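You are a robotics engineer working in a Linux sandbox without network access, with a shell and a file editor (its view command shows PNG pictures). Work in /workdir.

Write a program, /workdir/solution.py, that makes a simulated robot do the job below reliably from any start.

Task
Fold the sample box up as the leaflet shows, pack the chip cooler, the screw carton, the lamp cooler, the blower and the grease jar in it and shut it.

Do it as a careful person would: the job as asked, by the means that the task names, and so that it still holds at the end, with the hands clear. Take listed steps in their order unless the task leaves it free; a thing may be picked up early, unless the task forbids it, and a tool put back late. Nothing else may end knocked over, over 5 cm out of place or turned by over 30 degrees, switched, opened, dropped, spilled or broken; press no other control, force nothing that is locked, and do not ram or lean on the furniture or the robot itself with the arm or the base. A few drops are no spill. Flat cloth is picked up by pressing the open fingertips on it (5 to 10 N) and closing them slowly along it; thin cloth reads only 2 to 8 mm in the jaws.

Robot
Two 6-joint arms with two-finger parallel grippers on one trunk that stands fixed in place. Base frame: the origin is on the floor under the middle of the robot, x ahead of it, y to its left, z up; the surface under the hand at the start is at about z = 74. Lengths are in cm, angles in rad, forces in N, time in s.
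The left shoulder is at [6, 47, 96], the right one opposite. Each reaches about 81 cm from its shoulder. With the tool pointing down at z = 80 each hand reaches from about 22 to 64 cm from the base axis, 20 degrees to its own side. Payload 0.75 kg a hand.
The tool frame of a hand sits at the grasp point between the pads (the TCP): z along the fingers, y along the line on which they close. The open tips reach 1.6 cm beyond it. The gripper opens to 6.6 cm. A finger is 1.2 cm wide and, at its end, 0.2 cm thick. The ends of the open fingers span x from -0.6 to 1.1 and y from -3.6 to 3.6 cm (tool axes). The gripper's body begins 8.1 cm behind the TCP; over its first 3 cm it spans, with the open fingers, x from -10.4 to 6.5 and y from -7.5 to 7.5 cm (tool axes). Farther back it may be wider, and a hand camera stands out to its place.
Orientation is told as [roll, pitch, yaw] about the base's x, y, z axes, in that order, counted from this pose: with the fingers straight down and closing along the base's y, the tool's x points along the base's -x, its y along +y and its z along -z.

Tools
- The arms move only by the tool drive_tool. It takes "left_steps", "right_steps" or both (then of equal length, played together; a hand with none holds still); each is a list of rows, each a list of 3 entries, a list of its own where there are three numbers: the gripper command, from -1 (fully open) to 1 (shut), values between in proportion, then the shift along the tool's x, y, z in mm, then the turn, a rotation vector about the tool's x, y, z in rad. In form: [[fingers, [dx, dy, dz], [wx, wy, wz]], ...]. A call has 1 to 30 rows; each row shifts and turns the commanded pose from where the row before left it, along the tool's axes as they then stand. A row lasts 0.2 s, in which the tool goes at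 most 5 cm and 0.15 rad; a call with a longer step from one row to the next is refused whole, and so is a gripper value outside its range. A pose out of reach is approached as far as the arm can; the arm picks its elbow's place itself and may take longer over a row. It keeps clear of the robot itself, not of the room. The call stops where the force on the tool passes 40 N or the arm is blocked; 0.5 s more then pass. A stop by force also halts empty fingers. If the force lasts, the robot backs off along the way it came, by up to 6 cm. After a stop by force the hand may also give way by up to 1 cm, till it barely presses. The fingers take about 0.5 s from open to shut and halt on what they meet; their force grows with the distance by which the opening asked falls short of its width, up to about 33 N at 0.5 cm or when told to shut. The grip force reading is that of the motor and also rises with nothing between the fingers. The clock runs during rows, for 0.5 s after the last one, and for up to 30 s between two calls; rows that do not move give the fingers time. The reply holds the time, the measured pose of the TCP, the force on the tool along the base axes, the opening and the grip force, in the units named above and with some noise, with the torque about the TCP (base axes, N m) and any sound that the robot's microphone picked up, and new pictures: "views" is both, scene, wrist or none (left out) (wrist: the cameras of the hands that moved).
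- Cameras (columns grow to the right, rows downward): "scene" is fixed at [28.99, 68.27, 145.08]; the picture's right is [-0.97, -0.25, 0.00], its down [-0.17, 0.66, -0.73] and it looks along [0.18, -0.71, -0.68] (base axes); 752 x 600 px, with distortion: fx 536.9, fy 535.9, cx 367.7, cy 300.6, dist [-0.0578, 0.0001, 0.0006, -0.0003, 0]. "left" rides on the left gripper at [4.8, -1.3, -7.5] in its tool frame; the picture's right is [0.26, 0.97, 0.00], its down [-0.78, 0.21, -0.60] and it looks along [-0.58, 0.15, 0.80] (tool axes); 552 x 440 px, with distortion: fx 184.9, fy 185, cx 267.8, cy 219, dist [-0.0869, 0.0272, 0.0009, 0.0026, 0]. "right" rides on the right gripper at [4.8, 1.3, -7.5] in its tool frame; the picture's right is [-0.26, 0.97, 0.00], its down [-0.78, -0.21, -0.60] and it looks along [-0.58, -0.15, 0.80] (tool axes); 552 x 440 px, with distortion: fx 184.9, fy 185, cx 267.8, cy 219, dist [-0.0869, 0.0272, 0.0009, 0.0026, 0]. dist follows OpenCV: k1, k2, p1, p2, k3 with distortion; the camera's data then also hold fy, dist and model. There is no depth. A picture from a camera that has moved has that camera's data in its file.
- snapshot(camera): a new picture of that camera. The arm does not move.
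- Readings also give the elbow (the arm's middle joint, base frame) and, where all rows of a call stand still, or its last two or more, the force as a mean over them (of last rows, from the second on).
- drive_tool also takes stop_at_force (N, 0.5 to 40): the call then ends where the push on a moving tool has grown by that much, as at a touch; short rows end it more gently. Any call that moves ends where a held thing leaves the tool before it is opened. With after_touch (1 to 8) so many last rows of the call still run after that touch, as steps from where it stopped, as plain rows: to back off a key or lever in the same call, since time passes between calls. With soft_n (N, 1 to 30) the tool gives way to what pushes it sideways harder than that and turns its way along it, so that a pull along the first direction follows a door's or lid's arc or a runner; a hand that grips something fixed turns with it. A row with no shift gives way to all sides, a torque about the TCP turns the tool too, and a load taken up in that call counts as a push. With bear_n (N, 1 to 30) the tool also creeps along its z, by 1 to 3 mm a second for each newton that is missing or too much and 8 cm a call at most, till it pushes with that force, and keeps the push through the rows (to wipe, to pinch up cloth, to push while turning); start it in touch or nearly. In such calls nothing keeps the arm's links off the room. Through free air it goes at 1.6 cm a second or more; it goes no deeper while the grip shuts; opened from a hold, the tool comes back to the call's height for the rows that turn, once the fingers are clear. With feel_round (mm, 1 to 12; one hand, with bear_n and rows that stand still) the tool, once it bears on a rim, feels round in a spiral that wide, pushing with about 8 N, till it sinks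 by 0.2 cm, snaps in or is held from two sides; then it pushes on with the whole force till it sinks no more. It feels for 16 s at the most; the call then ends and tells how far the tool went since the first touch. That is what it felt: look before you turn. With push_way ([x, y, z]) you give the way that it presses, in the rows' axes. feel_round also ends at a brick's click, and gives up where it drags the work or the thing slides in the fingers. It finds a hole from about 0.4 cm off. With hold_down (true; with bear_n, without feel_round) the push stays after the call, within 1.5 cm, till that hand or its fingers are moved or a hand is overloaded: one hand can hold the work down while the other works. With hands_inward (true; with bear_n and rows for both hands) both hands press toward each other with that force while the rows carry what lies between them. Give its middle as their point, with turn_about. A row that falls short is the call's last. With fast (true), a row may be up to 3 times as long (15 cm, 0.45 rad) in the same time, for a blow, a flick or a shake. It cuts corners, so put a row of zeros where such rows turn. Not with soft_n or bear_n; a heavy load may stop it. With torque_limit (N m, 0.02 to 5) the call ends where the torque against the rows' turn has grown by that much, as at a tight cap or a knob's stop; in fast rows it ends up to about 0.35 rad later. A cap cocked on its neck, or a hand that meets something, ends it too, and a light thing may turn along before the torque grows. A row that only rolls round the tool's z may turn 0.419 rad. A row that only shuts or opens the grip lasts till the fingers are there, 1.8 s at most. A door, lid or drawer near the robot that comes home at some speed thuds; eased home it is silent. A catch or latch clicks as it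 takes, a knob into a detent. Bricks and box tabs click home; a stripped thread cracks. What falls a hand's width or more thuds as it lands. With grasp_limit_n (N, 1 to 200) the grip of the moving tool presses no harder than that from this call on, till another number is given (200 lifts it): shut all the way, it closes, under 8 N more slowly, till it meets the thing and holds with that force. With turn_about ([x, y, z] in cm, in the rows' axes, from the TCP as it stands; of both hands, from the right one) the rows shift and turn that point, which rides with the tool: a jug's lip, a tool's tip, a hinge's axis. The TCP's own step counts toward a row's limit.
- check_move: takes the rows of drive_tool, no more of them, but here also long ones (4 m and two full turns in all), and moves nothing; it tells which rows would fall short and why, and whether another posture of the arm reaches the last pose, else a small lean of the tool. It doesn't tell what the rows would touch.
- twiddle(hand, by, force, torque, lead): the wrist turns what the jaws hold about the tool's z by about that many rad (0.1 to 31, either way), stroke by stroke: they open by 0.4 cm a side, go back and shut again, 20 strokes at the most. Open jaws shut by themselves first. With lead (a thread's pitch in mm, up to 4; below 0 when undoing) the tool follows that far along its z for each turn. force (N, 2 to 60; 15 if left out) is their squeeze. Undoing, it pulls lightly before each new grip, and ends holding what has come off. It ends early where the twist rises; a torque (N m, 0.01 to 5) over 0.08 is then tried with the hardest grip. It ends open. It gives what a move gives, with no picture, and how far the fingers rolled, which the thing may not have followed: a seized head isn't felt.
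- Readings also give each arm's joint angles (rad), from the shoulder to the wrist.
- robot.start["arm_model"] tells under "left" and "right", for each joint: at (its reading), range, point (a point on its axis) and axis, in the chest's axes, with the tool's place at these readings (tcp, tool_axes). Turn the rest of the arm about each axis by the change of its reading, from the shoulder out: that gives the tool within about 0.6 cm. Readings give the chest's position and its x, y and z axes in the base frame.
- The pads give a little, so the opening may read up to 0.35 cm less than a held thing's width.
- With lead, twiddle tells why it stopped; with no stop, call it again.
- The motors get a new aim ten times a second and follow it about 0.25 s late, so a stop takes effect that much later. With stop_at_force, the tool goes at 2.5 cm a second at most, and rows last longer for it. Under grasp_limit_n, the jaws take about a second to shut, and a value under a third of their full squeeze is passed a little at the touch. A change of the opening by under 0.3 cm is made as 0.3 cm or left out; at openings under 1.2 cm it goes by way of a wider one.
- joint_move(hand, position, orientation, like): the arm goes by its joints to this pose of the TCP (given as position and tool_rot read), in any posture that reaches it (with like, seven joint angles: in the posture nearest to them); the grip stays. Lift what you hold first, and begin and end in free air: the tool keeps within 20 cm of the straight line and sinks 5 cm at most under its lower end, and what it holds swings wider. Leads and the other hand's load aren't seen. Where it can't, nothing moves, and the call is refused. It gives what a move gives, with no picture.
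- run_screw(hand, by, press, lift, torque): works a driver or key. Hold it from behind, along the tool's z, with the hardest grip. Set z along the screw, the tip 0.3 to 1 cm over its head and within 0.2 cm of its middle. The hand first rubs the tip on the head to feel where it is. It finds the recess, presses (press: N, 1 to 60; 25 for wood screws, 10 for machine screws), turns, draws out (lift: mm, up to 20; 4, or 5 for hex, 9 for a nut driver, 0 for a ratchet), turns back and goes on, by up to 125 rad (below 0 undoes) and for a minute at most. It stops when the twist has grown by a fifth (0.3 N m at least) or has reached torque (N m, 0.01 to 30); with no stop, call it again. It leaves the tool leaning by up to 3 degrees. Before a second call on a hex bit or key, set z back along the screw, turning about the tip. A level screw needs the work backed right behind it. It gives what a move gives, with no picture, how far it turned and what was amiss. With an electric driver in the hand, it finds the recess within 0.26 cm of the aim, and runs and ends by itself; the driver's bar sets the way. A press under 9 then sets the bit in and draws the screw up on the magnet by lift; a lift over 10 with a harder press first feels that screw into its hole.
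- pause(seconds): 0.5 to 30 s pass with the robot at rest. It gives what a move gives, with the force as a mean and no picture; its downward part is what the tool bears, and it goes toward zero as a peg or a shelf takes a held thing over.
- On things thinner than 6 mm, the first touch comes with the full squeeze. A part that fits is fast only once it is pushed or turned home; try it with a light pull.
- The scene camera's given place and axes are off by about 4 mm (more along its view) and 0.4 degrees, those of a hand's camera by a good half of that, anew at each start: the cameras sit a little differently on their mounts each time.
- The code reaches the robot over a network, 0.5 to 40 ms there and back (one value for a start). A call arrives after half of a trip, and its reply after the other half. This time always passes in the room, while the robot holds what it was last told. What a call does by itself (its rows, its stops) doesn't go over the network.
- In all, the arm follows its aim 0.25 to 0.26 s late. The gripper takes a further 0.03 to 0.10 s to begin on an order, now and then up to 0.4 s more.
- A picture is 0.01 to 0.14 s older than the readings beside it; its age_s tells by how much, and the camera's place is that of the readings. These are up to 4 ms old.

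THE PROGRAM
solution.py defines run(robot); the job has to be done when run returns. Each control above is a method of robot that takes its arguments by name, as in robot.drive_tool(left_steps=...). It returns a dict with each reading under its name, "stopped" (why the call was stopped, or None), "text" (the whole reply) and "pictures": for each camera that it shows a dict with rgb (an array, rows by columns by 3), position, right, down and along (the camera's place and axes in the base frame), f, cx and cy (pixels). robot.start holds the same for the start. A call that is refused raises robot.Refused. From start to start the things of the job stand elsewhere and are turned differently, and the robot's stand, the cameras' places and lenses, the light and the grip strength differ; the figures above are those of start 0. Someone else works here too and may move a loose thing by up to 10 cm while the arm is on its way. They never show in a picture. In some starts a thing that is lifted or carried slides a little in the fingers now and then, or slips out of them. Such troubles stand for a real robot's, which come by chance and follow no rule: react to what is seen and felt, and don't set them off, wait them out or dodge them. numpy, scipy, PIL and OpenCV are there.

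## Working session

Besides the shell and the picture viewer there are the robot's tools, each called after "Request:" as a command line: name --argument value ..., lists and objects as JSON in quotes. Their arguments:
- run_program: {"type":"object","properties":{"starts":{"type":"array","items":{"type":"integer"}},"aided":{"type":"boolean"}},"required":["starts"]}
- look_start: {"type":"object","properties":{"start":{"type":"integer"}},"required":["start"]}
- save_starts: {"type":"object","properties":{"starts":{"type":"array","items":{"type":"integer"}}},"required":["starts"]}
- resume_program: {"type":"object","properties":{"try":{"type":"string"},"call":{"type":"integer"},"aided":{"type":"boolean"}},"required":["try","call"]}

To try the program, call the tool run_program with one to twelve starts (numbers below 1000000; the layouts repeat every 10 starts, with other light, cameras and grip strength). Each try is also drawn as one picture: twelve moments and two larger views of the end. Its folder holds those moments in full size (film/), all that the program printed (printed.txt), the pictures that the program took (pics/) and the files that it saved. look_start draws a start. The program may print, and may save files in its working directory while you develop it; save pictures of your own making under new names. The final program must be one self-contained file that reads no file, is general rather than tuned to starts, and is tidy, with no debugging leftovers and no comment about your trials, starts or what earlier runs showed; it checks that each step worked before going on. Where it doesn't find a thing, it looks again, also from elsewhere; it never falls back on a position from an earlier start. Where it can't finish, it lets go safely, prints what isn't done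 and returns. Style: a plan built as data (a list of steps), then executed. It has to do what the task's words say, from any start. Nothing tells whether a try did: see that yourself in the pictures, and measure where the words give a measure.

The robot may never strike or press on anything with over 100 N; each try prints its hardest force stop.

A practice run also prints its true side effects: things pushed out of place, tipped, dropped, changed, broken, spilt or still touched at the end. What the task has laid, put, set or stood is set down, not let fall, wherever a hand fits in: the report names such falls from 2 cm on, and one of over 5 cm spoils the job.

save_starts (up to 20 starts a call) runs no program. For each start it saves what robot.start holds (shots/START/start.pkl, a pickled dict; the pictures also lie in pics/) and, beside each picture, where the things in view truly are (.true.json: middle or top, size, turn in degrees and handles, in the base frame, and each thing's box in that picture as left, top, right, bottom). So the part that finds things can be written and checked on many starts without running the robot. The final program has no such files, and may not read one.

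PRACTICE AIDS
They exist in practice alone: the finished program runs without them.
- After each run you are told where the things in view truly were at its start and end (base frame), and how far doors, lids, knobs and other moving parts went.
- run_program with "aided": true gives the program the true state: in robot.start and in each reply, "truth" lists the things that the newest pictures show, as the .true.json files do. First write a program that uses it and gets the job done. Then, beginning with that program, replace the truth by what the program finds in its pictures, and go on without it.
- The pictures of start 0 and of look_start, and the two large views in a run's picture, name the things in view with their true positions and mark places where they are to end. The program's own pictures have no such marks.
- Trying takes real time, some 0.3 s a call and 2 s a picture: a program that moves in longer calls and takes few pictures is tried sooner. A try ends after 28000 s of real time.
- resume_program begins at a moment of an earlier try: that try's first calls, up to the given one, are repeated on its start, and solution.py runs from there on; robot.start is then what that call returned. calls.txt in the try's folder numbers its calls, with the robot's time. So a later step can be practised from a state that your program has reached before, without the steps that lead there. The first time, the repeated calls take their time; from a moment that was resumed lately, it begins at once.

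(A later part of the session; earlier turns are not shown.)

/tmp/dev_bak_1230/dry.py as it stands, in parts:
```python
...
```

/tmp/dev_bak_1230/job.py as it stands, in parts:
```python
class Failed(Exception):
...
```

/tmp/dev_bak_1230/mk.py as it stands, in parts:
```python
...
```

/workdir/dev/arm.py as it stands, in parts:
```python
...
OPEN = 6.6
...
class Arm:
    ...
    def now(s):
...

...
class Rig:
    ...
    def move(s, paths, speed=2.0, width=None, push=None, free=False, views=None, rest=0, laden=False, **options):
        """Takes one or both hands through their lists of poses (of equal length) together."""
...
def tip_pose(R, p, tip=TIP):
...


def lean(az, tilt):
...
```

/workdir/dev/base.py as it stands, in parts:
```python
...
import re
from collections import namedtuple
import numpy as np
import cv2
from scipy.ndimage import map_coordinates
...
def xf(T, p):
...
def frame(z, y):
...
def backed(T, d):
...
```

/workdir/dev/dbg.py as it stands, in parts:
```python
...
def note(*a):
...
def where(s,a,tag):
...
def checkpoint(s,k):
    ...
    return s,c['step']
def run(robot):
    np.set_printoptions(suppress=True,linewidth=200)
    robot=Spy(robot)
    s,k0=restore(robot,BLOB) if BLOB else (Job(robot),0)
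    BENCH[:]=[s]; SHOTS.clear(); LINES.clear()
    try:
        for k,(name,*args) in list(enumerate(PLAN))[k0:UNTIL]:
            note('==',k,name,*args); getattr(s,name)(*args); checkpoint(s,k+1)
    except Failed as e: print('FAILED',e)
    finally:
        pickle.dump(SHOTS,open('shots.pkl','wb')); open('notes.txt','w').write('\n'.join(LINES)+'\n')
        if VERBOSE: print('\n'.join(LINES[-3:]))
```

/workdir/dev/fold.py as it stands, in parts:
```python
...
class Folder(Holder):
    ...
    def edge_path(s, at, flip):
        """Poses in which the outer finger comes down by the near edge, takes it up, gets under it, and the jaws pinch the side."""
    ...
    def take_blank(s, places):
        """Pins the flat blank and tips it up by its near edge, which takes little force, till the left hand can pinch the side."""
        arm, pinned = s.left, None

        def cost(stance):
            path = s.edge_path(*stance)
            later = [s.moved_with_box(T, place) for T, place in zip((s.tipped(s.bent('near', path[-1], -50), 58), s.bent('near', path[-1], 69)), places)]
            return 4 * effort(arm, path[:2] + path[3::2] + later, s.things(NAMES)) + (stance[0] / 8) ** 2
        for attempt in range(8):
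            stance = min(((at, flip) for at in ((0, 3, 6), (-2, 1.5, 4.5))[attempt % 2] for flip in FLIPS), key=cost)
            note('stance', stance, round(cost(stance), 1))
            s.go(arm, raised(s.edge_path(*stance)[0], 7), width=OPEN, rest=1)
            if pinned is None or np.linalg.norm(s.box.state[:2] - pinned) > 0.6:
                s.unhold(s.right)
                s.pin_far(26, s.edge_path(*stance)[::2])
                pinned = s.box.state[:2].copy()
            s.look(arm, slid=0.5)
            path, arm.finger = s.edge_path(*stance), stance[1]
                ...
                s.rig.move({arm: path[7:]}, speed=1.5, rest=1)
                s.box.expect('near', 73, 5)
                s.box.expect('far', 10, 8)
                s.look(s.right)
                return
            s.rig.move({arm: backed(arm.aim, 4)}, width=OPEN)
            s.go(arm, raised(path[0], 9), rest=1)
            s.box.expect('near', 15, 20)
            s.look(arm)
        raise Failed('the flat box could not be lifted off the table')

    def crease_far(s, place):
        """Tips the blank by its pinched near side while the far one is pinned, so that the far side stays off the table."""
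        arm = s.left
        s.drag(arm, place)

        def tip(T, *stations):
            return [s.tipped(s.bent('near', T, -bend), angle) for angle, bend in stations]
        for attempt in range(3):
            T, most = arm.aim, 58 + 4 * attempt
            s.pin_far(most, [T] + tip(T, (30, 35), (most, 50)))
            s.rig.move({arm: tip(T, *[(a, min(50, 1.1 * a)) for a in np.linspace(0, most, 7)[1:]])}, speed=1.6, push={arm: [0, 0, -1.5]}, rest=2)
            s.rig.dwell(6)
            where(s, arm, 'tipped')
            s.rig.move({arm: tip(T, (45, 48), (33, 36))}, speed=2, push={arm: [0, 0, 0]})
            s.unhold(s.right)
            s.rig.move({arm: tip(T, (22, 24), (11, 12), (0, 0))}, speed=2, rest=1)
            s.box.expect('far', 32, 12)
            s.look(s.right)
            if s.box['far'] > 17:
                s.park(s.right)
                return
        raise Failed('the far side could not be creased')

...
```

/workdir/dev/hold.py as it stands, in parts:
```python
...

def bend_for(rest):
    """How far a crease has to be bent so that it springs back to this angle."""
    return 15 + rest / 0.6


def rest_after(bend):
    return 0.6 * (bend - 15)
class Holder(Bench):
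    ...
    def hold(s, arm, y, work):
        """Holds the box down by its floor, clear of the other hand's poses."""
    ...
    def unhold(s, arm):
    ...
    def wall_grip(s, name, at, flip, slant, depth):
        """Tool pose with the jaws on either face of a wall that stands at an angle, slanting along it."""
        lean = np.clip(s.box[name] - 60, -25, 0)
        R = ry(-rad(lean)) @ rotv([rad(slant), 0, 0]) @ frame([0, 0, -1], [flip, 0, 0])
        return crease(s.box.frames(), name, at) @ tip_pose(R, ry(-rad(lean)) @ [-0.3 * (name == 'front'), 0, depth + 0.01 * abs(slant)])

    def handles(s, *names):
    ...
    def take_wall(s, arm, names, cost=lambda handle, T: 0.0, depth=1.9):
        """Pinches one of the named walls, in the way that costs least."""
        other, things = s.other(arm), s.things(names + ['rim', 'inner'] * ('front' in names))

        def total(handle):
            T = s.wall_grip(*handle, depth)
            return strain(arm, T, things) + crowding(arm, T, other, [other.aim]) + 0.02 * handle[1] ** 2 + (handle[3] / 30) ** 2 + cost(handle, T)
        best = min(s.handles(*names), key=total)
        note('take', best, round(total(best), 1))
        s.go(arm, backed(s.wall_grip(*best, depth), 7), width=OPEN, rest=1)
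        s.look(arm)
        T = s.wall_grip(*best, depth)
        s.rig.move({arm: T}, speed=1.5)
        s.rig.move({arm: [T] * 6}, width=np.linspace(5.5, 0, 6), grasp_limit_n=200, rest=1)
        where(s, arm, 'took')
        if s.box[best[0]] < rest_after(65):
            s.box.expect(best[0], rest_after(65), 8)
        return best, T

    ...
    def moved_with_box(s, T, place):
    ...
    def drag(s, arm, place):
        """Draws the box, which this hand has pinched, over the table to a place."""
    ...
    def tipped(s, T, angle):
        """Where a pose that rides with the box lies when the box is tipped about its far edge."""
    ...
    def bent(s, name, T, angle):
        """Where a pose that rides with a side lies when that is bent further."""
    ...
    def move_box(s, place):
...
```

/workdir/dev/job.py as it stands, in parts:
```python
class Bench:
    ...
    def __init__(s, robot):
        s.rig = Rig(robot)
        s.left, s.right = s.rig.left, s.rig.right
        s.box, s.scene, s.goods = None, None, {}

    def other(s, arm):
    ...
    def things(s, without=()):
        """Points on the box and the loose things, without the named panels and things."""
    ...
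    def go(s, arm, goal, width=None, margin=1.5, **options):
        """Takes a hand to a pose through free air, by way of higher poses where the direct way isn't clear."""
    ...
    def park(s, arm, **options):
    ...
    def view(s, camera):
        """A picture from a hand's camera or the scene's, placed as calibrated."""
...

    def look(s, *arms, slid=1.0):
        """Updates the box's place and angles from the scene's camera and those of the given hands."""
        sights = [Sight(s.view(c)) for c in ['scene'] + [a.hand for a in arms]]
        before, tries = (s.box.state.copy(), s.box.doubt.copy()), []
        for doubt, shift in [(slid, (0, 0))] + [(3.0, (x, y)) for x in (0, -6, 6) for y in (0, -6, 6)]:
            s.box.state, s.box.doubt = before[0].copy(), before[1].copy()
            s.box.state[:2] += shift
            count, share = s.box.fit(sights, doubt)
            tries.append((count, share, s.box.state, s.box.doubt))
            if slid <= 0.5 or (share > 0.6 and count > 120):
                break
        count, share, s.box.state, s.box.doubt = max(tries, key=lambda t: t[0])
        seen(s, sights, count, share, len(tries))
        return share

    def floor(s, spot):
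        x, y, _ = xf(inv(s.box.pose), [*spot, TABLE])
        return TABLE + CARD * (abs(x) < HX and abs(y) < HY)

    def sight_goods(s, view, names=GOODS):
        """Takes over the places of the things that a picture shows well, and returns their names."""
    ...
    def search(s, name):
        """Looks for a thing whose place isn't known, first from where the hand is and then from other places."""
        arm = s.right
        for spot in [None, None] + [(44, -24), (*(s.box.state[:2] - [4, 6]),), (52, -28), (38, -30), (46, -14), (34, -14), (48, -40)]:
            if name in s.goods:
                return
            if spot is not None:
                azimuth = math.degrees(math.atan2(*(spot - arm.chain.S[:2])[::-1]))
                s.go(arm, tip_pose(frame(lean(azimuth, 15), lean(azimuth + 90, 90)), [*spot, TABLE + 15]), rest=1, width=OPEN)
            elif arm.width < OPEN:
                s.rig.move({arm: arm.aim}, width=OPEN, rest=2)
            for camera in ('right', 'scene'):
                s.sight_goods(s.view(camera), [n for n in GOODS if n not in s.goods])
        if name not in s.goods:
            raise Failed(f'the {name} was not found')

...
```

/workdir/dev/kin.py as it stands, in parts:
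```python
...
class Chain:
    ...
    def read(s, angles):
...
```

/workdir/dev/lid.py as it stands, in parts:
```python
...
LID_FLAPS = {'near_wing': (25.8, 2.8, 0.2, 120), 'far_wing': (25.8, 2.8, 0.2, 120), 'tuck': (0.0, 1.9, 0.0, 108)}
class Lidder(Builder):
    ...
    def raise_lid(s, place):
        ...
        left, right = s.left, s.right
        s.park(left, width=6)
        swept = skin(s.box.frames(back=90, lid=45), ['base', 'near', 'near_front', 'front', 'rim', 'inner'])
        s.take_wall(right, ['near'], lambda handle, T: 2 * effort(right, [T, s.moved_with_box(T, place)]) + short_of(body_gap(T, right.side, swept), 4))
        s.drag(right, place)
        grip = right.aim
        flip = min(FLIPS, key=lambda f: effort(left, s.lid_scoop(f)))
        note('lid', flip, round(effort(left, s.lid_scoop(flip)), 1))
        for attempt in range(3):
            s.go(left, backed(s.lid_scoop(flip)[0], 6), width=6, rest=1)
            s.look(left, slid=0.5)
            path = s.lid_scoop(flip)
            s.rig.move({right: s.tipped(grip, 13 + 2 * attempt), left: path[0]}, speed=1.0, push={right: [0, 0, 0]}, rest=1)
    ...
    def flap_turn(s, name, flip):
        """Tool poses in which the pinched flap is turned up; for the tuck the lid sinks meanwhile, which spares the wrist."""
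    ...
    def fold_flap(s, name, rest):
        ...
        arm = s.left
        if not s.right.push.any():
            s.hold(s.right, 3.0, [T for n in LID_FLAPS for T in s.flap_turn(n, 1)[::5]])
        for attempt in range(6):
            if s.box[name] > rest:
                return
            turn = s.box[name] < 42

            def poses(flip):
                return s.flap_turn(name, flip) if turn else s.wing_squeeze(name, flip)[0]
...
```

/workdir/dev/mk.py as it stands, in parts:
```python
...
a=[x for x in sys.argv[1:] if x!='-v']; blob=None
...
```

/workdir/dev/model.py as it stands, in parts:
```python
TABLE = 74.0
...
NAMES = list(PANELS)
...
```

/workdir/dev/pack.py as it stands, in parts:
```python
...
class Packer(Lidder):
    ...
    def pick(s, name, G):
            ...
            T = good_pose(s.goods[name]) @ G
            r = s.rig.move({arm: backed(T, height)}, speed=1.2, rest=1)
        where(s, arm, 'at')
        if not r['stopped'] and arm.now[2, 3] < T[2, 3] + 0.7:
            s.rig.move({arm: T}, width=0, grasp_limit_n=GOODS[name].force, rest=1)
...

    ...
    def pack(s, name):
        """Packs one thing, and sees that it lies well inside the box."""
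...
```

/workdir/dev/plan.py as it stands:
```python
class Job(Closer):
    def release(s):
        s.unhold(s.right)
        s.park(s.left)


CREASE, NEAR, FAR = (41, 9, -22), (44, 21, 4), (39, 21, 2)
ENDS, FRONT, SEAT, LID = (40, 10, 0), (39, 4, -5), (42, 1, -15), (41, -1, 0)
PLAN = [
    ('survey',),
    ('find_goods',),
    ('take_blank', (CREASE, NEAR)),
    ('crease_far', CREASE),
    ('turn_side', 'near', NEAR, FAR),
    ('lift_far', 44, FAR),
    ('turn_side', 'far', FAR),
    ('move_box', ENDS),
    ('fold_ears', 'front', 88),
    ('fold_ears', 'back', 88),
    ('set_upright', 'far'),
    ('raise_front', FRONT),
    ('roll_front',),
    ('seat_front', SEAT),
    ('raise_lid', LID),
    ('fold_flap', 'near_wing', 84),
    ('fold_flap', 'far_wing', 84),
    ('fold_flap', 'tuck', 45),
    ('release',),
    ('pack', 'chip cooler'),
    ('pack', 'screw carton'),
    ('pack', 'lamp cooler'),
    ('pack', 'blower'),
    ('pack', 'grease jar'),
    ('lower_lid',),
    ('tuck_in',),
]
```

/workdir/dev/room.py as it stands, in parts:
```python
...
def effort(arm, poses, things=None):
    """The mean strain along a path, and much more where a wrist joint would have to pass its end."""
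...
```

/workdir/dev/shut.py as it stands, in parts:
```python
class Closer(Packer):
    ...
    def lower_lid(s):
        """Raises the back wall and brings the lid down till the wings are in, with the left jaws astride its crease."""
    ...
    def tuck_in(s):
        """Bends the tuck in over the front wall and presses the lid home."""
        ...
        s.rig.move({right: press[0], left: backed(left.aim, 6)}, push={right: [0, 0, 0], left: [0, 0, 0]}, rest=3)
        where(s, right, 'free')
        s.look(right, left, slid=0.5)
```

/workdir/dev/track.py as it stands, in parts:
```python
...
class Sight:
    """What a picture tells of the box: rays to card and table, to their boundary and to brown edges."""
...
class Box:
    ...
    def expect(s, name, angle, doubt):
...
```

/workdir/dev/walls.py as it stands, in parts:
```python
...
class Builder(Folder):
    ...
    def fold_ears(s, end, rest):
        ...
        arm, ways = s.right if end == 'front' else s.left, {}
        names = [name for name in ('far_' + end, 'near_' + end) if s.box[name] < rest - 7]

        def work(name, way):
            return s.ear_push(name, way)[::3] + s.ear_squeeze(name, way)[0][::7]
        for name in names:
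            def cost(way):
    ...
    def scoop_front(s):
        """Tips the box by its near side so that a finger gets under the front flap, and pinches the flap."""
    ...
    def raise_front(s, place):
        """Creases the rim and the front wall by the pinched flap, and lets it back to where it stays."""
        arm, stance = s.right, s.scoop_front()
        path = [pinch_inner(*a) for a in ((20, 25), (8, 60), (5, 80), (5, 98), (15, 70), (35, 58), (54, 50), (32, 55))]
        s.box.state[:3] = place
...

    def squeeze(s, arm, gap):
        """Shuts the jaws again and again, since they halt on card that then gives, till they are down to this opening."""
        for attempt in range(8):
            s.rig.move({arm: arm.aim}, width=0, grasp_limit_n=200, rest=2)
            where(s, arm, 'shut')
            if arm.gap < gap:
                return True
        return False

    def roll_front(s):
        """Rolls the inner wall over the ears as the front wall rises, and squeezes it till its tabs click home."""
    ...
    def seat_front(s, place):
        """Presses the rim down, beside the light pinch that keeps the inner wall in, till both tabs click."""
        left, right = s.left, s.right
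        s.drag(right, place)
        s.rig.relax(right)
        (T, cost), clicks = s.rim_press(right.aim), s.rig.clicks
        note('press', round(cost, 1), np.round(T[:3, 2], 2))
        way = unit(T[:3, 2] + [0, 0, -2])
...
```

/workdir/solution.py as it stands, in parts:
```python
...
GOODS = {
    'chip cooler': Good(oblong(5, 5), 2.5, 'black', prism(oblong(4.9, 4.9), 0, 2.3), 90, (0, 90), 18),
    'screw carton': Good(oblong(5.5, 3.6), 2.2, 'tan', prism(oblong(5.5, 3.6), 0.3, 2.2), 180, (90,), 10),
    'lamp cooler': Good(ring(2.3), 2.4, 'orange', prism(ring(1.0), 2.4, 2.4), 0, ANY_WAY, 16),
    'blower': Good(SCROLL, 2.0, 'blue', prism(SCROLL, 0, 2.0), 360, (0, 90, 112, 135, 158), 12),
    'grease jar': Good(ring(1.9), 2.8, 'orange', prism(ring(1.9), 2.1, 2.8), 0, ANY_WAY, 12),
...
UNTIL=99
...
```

```bash
cd /workdir/dev; W=150 ./nn 101 15 | grep -v -E ' (carry|look|at r)' | cut -c1-150; cat ../runs/101_start6/printed.txt
```

```text
570 == 15 fold_flap near_wing 84
570 press right 0.4 tilt 22 gap 1.7
590 held r tip[-2.1 2.9 0.3] err[-0.1 -0.1 -0.1] gap0.0 g18.7 F[6. 8. 19.] n90 f89 K27 L20 T1 [41.2 -1.4 1.] 
590 flap near_wing True -1 0.0
597 pinched l tip[-12.2 21.7 11.] err[0.3 -0. -0.] gap0.19 g25.3 F[-6. 4. 7.] o18/75.81 n90 f89 K26 L20 T1 [41.2 -1.4 1.] 
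610 turned l tip[-8.6 20.2 12.4] err[-0.4 0.3 -0.3] gap0.19 g25.3 F[-12. 9. 4.] o19/75.80 n90 f89 K28 L16 nW117 T-15 [41.2 -1.5 1.] 
616 flap near_wing False -1 0.0
626 square l tip[-8.4 21.3 11.5] err[0. 0.1 0.] gap6.32 g0.6 F[-12. 3. 3.] o20/75.81 n90 f89 K30 L15 nW84 T-4 [41.2 -1.5 1.] 
628 half l tip[-7.8 20.7 11.9] err[-0.1 -0.2 0.1] gap3.44 g0.8 F[-5. 2. -6.] o20/75.81 n90 f89 K28 L19 nW124 T-2 [41.2 -1.5 1.] 
638 squeezed l tip[-7.3 21.1 11.7] err[-0.1 -0.3 0.3] gap1.3 g3.0 F[-1. -1. -6.] o20/75.81 n90 f89 K30 L18 nW161 T-2 [41.2 -1.5 0.] 
642 == 16 fold_flap far_wing 84
642 flap far_wing True -1 0.2
650 pinched l tip[12.3 21.9 10.4] err[-0.1 -0. -0.3] gap0.19 g24.6 F[-1. 2. 4.] o19/75.81 n90 f89 K26 L18 nW95 T-2 [41.2 -1.6 0.] 
664 turned l tip[8.1 20.3 12.3] err[-0.1 0. -0.2] gap0.19 g25.4 F[11. -3. -6.] o20/75.83 n90 f89 K31 L11 nW95 fW119 T-2 [41.2 -1.5 1.] 
669 flap far_wing False -1 0.0
679 square l tip[8.5 21.3 11.2] err[-0. -0.1 -0.2] gap6.32 g1.1 F[17. -2. -7.] o21/75.83 n90 f89 K30 L14 nW95 fW79 T-2 [41.1 -1.5 1.] 
682 half l tip[7.9 21.1 11.9] err[0.2 -0. 0.2] gap3.41 g0.6 F[7. -0. -6.] o20/75.83 n90 f89 K30 L16 nW95 fW118 T-2 [41.1 -1.5 1.] 
691 squeezed l tip[7.6 21.4 11.6] err[0.3 -0.1 0.4] gap1.46 g3.2 F[5. -1. -0.] o20/75.83 n90 f89 K28 L18 nW95 fW154 T-2 [41.1 -1.5 1.] 
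695 == 17 fold_flap tuck 45
695 flap tuck True -1 0.0
702 pinched l tip[-0.1 26.6 14.2] err[-0.1 -0.1 -0.3] gap0.19 g25.4 F[0. 0. 4.] o20/75.83 n90 f89 K25 L18 nW95 fW91 [41.1 -1.5 1.] 
714 turned l tip[0. 26.1 11.2] err[0. -0.2 -0.] gap0.19 g24.6 F[-5. 5. 3.] o20/75.83 n90 f89 K12 L22 nW95 fW91 T102 [41.1 -1.5 1.] 
719 == 18 release
725 == 19 pack chip cooler
725 grip chip cooler 1.4 take 0.0 tilt 0 across 180 [36.3 -4.4 74.3 90.9]
734 gripped 5.0 r tip[-3.4 -23.1 0.3] err[-0.1 -0.1 -0.] gap4.93 g15.1 F[-2. -3. 3.] n90 f89 K19 L18 nW95 fW91 T59 [41.1 -1.5 1.] 
734 STOP drive_tool row 6 (right hand): the held thing left the tool; the comma [-2. 0. -1.] [-3. -1. -0.]
740 grip chip cooler 1.5 take 0.0 tilt 0 across 180 [36.3 -4.4 74.3 91.1]
748 gripped 5.0 r tip[-3.4 -23. 0.3] err[-0.1 0.1 -0.1] gap4.93 g15.1 F[1. 1. 4.] n90 f89 K19 L18 nW95 fW91 T59 [41.1 -1.5 1.] 
761 == 20 pack screw carton
761 grip screw carton 0.6 take 0.0 tilt -27 across 90 [36.1 2. 74.3 105.9]
772 gripped 3.6 r tip[9.3 -32.6 0.5] err[0.1 0.1 0.] gap3.5 g9.9 F[-10. -1. 4.] n90 f89 K19 L18 nW95 fW91 T59 [41.1 -1.6 1.] 
786 == 21 pack lamp cooler
786 grip lamp cooler 2.1 take 0.0 tilt -36 across 20 [46.6 -4.7 74.3 61.1]
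802 gripped 4.6 r tip[6.7 -23.2 0.4] err[-0. -0.1 -0.] gap4.37 g13.2 F[5. 7. 6.] n90 f89 K19 L18 nW95 fW91 T59 [41.1 -1.6 1.] 
815 == 22 pack blower
815 grip blower 11.2 take 1.3 tilt -36 across 180 [46.5 2.1 74.3 286.]
823 gripped 5.0 r tip[20.7 -15.8 0.4] err[0.1 -0.1 -0.] gap4.99 g11.5 F[-13. -11. 5.] n90 f89 K19 L18 nW95 fW91 T59 [41.1 -1.6 1.] 
836 == 23 pack grease jar
836 grip grease jar 0.9 take 0.0 tilt 18 across -140 [41.5 -1.5 74.3 60.9]
850 gripped 3.8 r tip[16. -34.9 0.3] err[-0.1 -0. -0.1] gap3.44 g12.0 F[-3. -1. 4.] n90 f89 K19 L18 nW95 fW91 T59 [41.1 -1.6 1.] 
864 == 24 lower_lid
864 lower -1 0.0 0.0
880 lid l tip[0.2 6.7 14.6] err[0.2 -0. 0.1] gap3.1 g0.1 F[-9. 9. 2.] n90 f89 K73 L41 nW95 fW91 T59 [41.1 -1.6 1.] 
882 lid l tip[0.1 9.1 8.] err[0.1 0.1 0.1] gap4.12 g0.5 F[2. -1. 6.] n90 f89 K73 L47 nW95 fW91 T59 [41.1 -1.6 1.] 
884 lid l tip[0.2 6.7 6.2] err[0.2 -0.3 0.5] gap5.39 g1.2 F[-10. 11. 8.] n90 f89 K90 L58 nW95 fW91 T59 [41.1 -1.6 1.] 
885 held [-3.5 4.8 0.7] l tip[0.2 6.7 5.9] err[0.2 -0.2 0.2] gap5.36 g1.1 F[-4. 3. 5.] n90 f89 K90 L61 nW95 fW91 T59 [41.1 -1.6 1.] 
887 == 25 tuck_in
887 tuck -1 0.0
895 bend r tip[0. -6.4 11.7] err[0. -0. -0.] gap3.41 g0.1 F[-11. -10. 4.] o5/81.28 n90 f89 K90 L63 nW95 fW91 T72 [41.1 -1.6 1.] 
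895 bent [-0. 0.6 0.] r tip[0. -6.4 11.7] err[0. -0. -0.] gap3.41 g0.1 F[-11. -10. 4.] o5/81.28 n90 f89 K90 L63 nW95 fW91 T72 [41.1 -1.6 1.] 
896 bend r tip[0. -5.8 11.2] err[0. -0. -0.1] gap3.44 g1.1 F[-12. -13. 3.] o6/81.27 n90 f89 K90 L63 nW95 fW91 T90 [41.1 -1.6 1.] 
896 bent [-0. 1.3 0.] r tip[0. -5.8 11.2] err[0. -0. -0.1] gap3.44 g1.1 F[-12. -13. 3.] o6/81.27 n90 f89 K90 L63 nW95 fW91 T90 [41.1 -1.6 1.] 
898 bend r tip[0.1 -5.2 10.9] err[0.1 -0.2 -0.1] gap3.44 g1.4 F[-10. -13. 4.] o5/81.24 n90 f89 K89 L64 nW95 fW91 T101 [41.1 -1.6 1.] 
898 bent [-0.2 3.8 -0.3] r tip[0.2 -5.1 10.9] err[0.2 -0.1 -0.1] gap3.47 g1.8 F[-6. -12. 2.] o7/81.23 n90 f89 K89 L64 nW95 fW91 T103 [41.1 -1.6 1.] 
901 entered r tip[-0.1 -5.8 7.1] err[-0.1 0.2 0.] gap3.44 g0.9 F[4. 0. 4.] o4/80.36 n90 f89 K86 L81 nW95 fW90 T104 [41.1 -1.4 1.] 
903 down l tip[-0.1 6.7 4.4] err[-0.1 0.1 0.1] gap5.36 g0.9 F[-11. 11. 5.] n90 f89 K89 L86 nW95 fW90 T92 [41.1 -1.4 1.] 
911 pressed r tip[-0.5 -6.2 5.] err[-0.5 -0.2 -0.7] gap6.6 g0.1 F[0. 2. 5.] o3/79.65 n90 f90 K89 L93 nW95 fW90 T87 [41.1 -1.4 1.] 
913 free r tip[-0.2 -6. 9.9] err[-0.2 -0. -0.2] gap6.6 g0.0 F[-1. -1. -7.] n90 f90 K89 L93 nW95 fW90 T87 [41.1 -1.4 1.] 
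```

View /workdir/runs/101_start6/film.png

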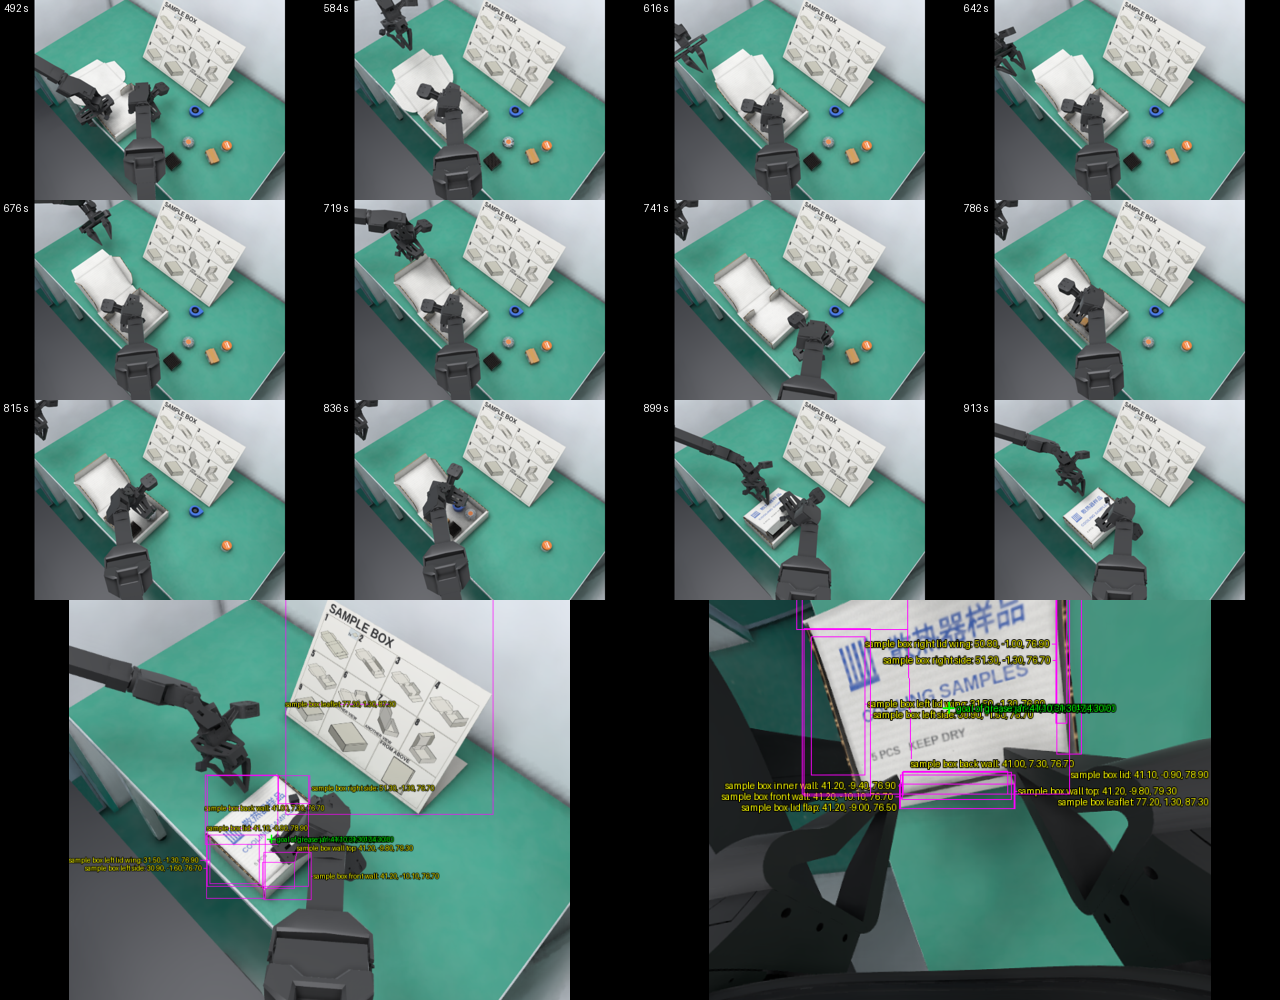

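```bash
cd /workdir/dev; python - <<'E'
def sub(f,a,b,n=1):
    t=open(f).read(); assert t.count(a)>=1,(f,a); open(f,'w').write(t.replace(a,b) if n==0 else t.replace(a,b,n))
sub('job.py','''    def look(s, *arms, slid=1.0):
        """Updates the box's place and angles from the scene's camera and those of the given hands."""
        sights = [Sight(s.view(c)) for c in ['scene'] + [a.hand for a in arms]]
''','''    def look(s, *arms, slid=1.0, earlier=()):
        """Updates the box's place and angles from the scene's camera, those of the given hands and earlier views."""
        sights = [Sight(view) for view in [s.view(c) for c in ['scene'] + [a.hand for a in arms]] + list(earlier)]
''')
sub('job.py','''    def floor(s, spot):''','''    def hover(s, arm, spot, height):
        """Holds a hand, open, where its camera has a good view of a spot."""
        azimuth = math.degrees(math.atan2(*(spot - arm.chain.S[:2])[::-1]))
        s.go(arm, tip_pose(frame(lean(azimuth, 15), lean(azimuth + 90, 90)), [*spot, height]), rest=1, width=OPEN)

    def inspect(s, panels):
        """Looks the box over with each hand in turn, when it may have moved and the named panels may stand anyhow."""
        views = []
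        for arm in (s.left, s.right):
            s.hover(arm, xf(s.box.pose, [-5, 9 * arm.side, 0])[:2], max(TABLE + 17, s.things()[:, 2].max() + 6))
            views.append(s.view(arm.hand))
            s.park(arm)
        for slid in (2.5, 1.0):
            for name in panels:
                s.box.expect(name, s.box[name], 12 * slid)
            s.look(slid=slid, earlier=views)

    def let_go(s):
        """Stops pushing, opens the jaws a little, draws the hands back the way they point and parks them."""
        for arm in sorted((s.left, s.right), key=lambda a: a.push.any()):
            arm.finger, low = 0, arm.now[2, 3] < TABLE + 20
            with suppress(Failed, s.rig.robot.Refused):
                s.rig.move({arm: arm.aim}, width=min(OPEN, arm.gap + 2.5 * (arm.gap > 0.05)), push={arm: [0, 0, 0]}, grasp_limit_n=200, rest=3)
                s.rig.move({arm: backed(arm.aim, 7 * low)}, speed=1.5)
                s.park(arm, width=OPEN)

    def floor(s, spot):''')
sub('job.py','''                azimuth = math.degrees(math.atan2(*(spot - arm.chain.S[:2])[::-1]))
                s.go(arm, tip_pose(frame(lean(azimuth, 15), lean(azimuth + 90, 90)), [*spot, TABLE + 15]), rest=1, width=OPEN)
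''','''                s.hover(arm, spot, TABLE + 15)
''')
sub('job.py',"s.box, s.scene, s.goods = None, None, {}","s.box, s.scene, s.goods, s.setbacks = None, None, {}, 0")
sub('base.py',"from collections import namedtuple\n","from collections import namedtuple\nfrom contextlib import suppress\n")
sub('hold.py','''def bend_for(rest):
    """How far a crease has to be bent so that it springs back to this angle."""
    return 15 + rest / 0.6


''','')
sub('fold.py',"((0, 3, 6), (-2, 1.5, 4.5))[attempt % 2]","((0, 3, 6), (-2, 1.5, 4.5))[(attempt + s.setbacks) % 2]")
sub('fold.py','''        for attempt in range(8):
            stance''','''        for attempt in range(8):
            if s.box['near'] > 30:
                s.unhold(s.right)
                s.park(s.right)
                s.take_wall(arm, ['near'], lambda handle, T: 4 * effort(arm, later(T)), depth=2.7)
                return
            stance''')
sub('fold.py','''        def cost(stance):
            path = s.edge_path(*stance)
            later = [s.moved_with_box(T, place) for T, place in zip((s.tipped(s.bent('near', path[-1], -50), 58), s.bent('near', path[-1], 69)), places)]
            return 4 * effort(arm, path[:2] + path[3::2] + later, s.things(NAMES)) + (stance[0] / 8) ** 2
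''','''        def later(T):
            return [s.moved_with_box(P, place) for P, place in zip((s.tipped(s.bent('near', T, -50), 58), s.bent('near', T, 69)), places)]

        def cost(stance):
            path = s.edge_path(*stance)
            return 4 * effort(arm, path[:2] + path[3::2] + later(path[-1]), s.things(NAMES)) + (stance[0] / 8) ** 2
''')
sub('fold.py','''    def crease_far(s, place):
        """Tips the blank by its pinched near side while the far one is pinned, so that the far side stays off the table."""
        arm = s.left
        s.drag(arm, place)
''','''    def crease_far(s, place, then):
        """Tips the blank by its pinched near side while the far one is pinned, so that the far side stays off the table."""
        arm = s.left
        if s.box['far'] > 20:
            return
        s.take_blank((place, then))
        s.drag(arm, place)
''')
sub('fold.py','''        for attempt in range(3):
            if arm.width:''','''        for attempt in range(3):
            if arm.width and s.box[name] > 79:
                return
            if arm.width:''')
sub('fold.py','''            s.look(arm)
            if s.box[name] > 79:
                return
        raise Failed(f'the {name} side does not stay up')''','''            s.look(arm)
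        raise Failed(f'the {name} side does not stay up')''')
sub('walls.py','''if s.box[name] < rest - 7]

''','''if s.box[name] < rest - 7]
        if not names:
            return

''')
sub('walls.py','''        arm, stance = s.right, s.scoop_front()
''','''        if s.box['front'] > 20 and s.box['rim'] + s.box['inner'] > 35:
            return
        arm, stance = s.right, s.scoop_front()
''')
open('walls.py','a').write('''
    def lock_front(s, place):
        s.roll_front()
        s.seat_front(place)
''')
sub('lid.py','''        left, right = s.left, s.right
        s.park(left, width=6)
''','''        left, right = s.left, s.right
        if s.box['back'] + s.box['lid'] > 33:
            return s.move_box(place)
        s.park(left, width=6)
''')
sub('lid.py','''        if not s.right.push.any():
            s.hold(s.right, 3.0, [T for n in LID_FLAPS for T in s.flap_turn(n, 1)[::5]])
        for attempt in range(6):
            if s.box[name] > rest:
                return
''','''        for attempt in range(6):
            if s.box[name] > rest:
                return
            if not s.right.push.any():
                s.hold(s.right, 3.0, [T for n in LID_FLAPS for T in s.flap_turn(n, 1)[::5]])
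''')
sub('pack.py','''        for attempt in range(8):
            s.search(name)''','''        if s.right.push.any():
            s.unhold(s.right)
            s.park(s.left)
        for attempt in range(8):
            s.search(name)''')
sub('pack.py','''            r = s.rig.move({arm: backed(T, height)}, speed=1.2, rest=1)
        where(s, arm, 'at')
        if not r['stopped'] and arm.now''','''            s.rig.move({arm: backed(T, height)}, speed=1.2, rest=1)
        where(s, arm, 'at')
        if arm.now''')
open('pack.py','a').write('''
    def check_packed(s):
        """Looks into the box once more, and packs whatever isn't seen there."""
        s.hover(s.right, xf(s.box.pose, [-3, -7, 0])[:2], TABLE + 15)
        s.goods = {}
        s.sight_goods(s.view('right'))
        for name in GOODS:
            s.pack(name)
''')
sub('shut.py','''        where(s, right, 'free')
        s.look(right, left, slid=0.5)
''','''        where(s, right, 'free')

    def shut(s):
        """Shuts the lid, and sees that it stays shut when the hands have gone."""
        for attempt in range(3):
            if s.box['back'] > 82 and s.box['back'] + s.box['lid'] > 174:
                return
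            s.lower_lid()
            s.tuck_in()
            s.let_go()
            s.inspect(['back', 'lid'])
        raise Failed('the lid does not stay shut')
''')
open('plan.py','w').write('''class Job(Closer):
    def carry_out(s, step):
        """Does a step; after a setback it lets go, looks the box over and tries again. Returns why it gave up, if it did."""
        for s.setbacks in range(4):
            try:
                if s.setbacks and s.scene is not None:
                    s.inspect(step.panels)
                step.action(s, *step.args)
                return None
            except (Failed, s.rig.robot.Refused) as trouble:
                note('SETBACK', trouble)
                reason = str(trouble)
                s.let_go()
        return reason


# Places of the box (x, y, yaw) at which the hands reach the work in question well.
CREASE, NEAR, FAR = (41, 9, -22), (44, 21, 4), (39, 21, 2)
ENDS, FRONT, SEAT, LID = (40, 10, 0), (39, 4, -5), (42, 1, -15), (41, -1, 0)
SIDES, FRONT_PANELS, LID_PANELS = ('near', 'far'), ('front', 'rim', 'inner'), ('back', 'lid')

# A step: what it is for, what does it, with what, and the panels that a setback in it may leave anywhere.
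Step = namedtuple('Step', 'purpose action args panels', defaults=((), ()))
PLAN = [
    Step('find the flat box', Job.survey),
    Step('find the things', Job.find_goods),
    Step('get the sides off the table', Job.crease_far, (CREASE, NEAR), SIDES),
    Step('fold up the near side', Job.turn_side, ('near', NEAR, FAR), SIDES),
    Step('raise the far side', Job.lift_far, (44, FAR), SIDES),
    Step('fold up the far side', Job.turn_side, ('far', FAR), SIDES),
    Step('move the box between the hands', Job.move_box, (ENDS,), SIDES),
    Step('fold in the front ears', Job.fold_ears, ('front', 88), ('near_front', 'far_front')),
    Step('fold in the back ears', Job.fold_ears, ('back', 88), ('near_back', 'far_back')),
    Step('set the far side upright', Job.set_upright, ('far',), SIDES),
    Step('raise the front wall', Job.raise_front, (FRONT,), FRONT_PANELS),
    Step('roll the front wall over and lock it', Job.lock_front, (SEAT,), FRONT_PANELS),
    Step('raise the lid', Job.raise_lid, (LID,), LID_PANELS),
    Step('fold in the near wing', Job.fold_flap, ('near_wing', 85), LID_PANELS + ('near_wing',)),
    Step('fold in the far wing', Job.fold_flap, ('far_wing', 85), LID_PANELS + ('far_wing',)),
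    Step('bend the tuck', Job.fold_flap, ('tuck', 45), LID_PANELS + ('tuck',)),
    *[Step('pack the ' + name, Job.pack, (name,)) for name in GOODS],
    Step('check that all five things are in', Job.check_packed),
    Step('shut the box', Job.shut, (), LID_PANELS + ('tuck',)),
]
''')
open('main.py','w').write('''def run(robot):
    job = Job(robot)
    for k, step in enumerate(PLAN):
        reason = job.carry_out(step)
        if reason:
            print(f'Gave up: {reason}. Not done:', '; '.join(rest.purpose for rest in PLAN[k:]))
            return
    print('The box is folded, packed and shut.')
''')
sub('dbg.py','''    try:
        for k,(name,*args) in list(enumerate(PLAN))[k0:UNTIL]:
            note('==',k,name,*args); getattr(s,name)(*args); checkpoint(s,k+1)
    except Failed as e: print('FAILED',e)
''','''    try:
        for k,step in list(enumerate(PLAN))[k0:UNTIL]:
            note('==',k,step.action.__name__,*step.args[:1]); why=s.carry_out(step)
            if why: print('FAILED',k,why); break
            checkpoint(s,k+1)
''')
sub('sm',"        out.append(f\"{l.split()[2]}:{int(m.split()[0])-int(l.split()[0])}\"+'!'*st)","        sb=sum('SETBACK' in x for x in L[i:j]); sl=sum('left the tool' in x for x in L[i:j])\n        out.append(f\"{l.split()[2]}:{int(m.split()[0])-int(l.split()[0])}\"+'!'*st+'#'*sb+'~'*sl)")
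sub('sm',"'STOP row' in x or 'STOP stopped' in x","' STOP ' in x and x.split()[1]=='STOP'")
E
./mk.py 99; grep -n "insist\|settle\|renew" *.py | grep -v old | cut -c1-100
```

```text
arm.py:187:    def insist(s, arm, limit, rounds=2):
dry.py:17:    s.rig.move=move; s.rig.settle=lambda a:None; s.rig.insist=lambda *a,**k:0; s.look=lamb
shut.py:38:        s.rig.insist(left, 6)
shut.py:58:            s.rig.insist(right, 6)
```

```bash
cd /workdir/dev; python - <<'E'
def sub(f,a,b,n=1):
    t=open(f).read(); assert t.count(a)>=1,(f,a); open(f,'w').write(t.replace(a,b) if n==0 else t.replace(a,b,n))
sub('hold.py','''        other, things = s.other(arm), s.things(names + ['rim', 'inner'] * ('front' in names))
''','''        other, things = s.other(arm), s.things(names)
        if not s.handles(*names):
            raise Failed('a side that should stand lies flat')
''')
sub('hold.py',"[-0.3 * (name == 'front'), 0, depth","[0, 0, depth")
sub('dry.py',"s.rig.settle=lambda a:None","s.rig.command=lambda *a:None")
E
cat > sub.py <<'E'
def sub(f,a,b,n=1):
    t=open('/workdir/dev/'+f).read(); assert t.count(a)>=1,(f,a); open('/workdir/dev/'+f,'w').write(t.replace(a,b) if n==0 else t.replace(a,b,n))
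def between(f,a,b,new):
    t=open('/workdir/dev/'+f).read(); i=t.index(a); j=t.index(b,i) if b else len(t); open('/workdir/dev/'+f,'w').write(t[:i]+new+t[j:])
E
grep -n "take_wall" *.py | cut -c1-120; ./mk.py 99
```

```text
fold.py:45:                s.take_wall(arm, ['near'], lambda handle, T: 4 * effort(arm, later(T)), depth=2.7)
fold.py:121:                s.take_wall(arm, [name], lambda handle, T: 3 * effort(arm, swing(T, 144)[::3]), depth=2.7)
hold.py:70:    def take_wall(s, arm, names, cost=lambda handle, T: 0.0, depth=1.9):
hold.py:121:            s.take_wall(arm, ['near', 'far'], lambda handle, T: 2 * effort(arm, [T, s.moved_with_box(T, plac
lid.py:21:        s.take_wall(right, ['near'], lambda handle, T: 2 * effort(right, [T, s.moved_with_box(T, place)]) + sh
walls.py:85:        s.take_wall(s.left, [name])
walls.py:110:            _, T = s.take_wall(s.left, ['near'])
walls.py:175:        s.take_wall(s.left, ['far'])
walls.py:177:        s.take_wall(s.left, ['near'], lambda handle, T: crowding(s.left, T, arm, poses[-1:]))
```

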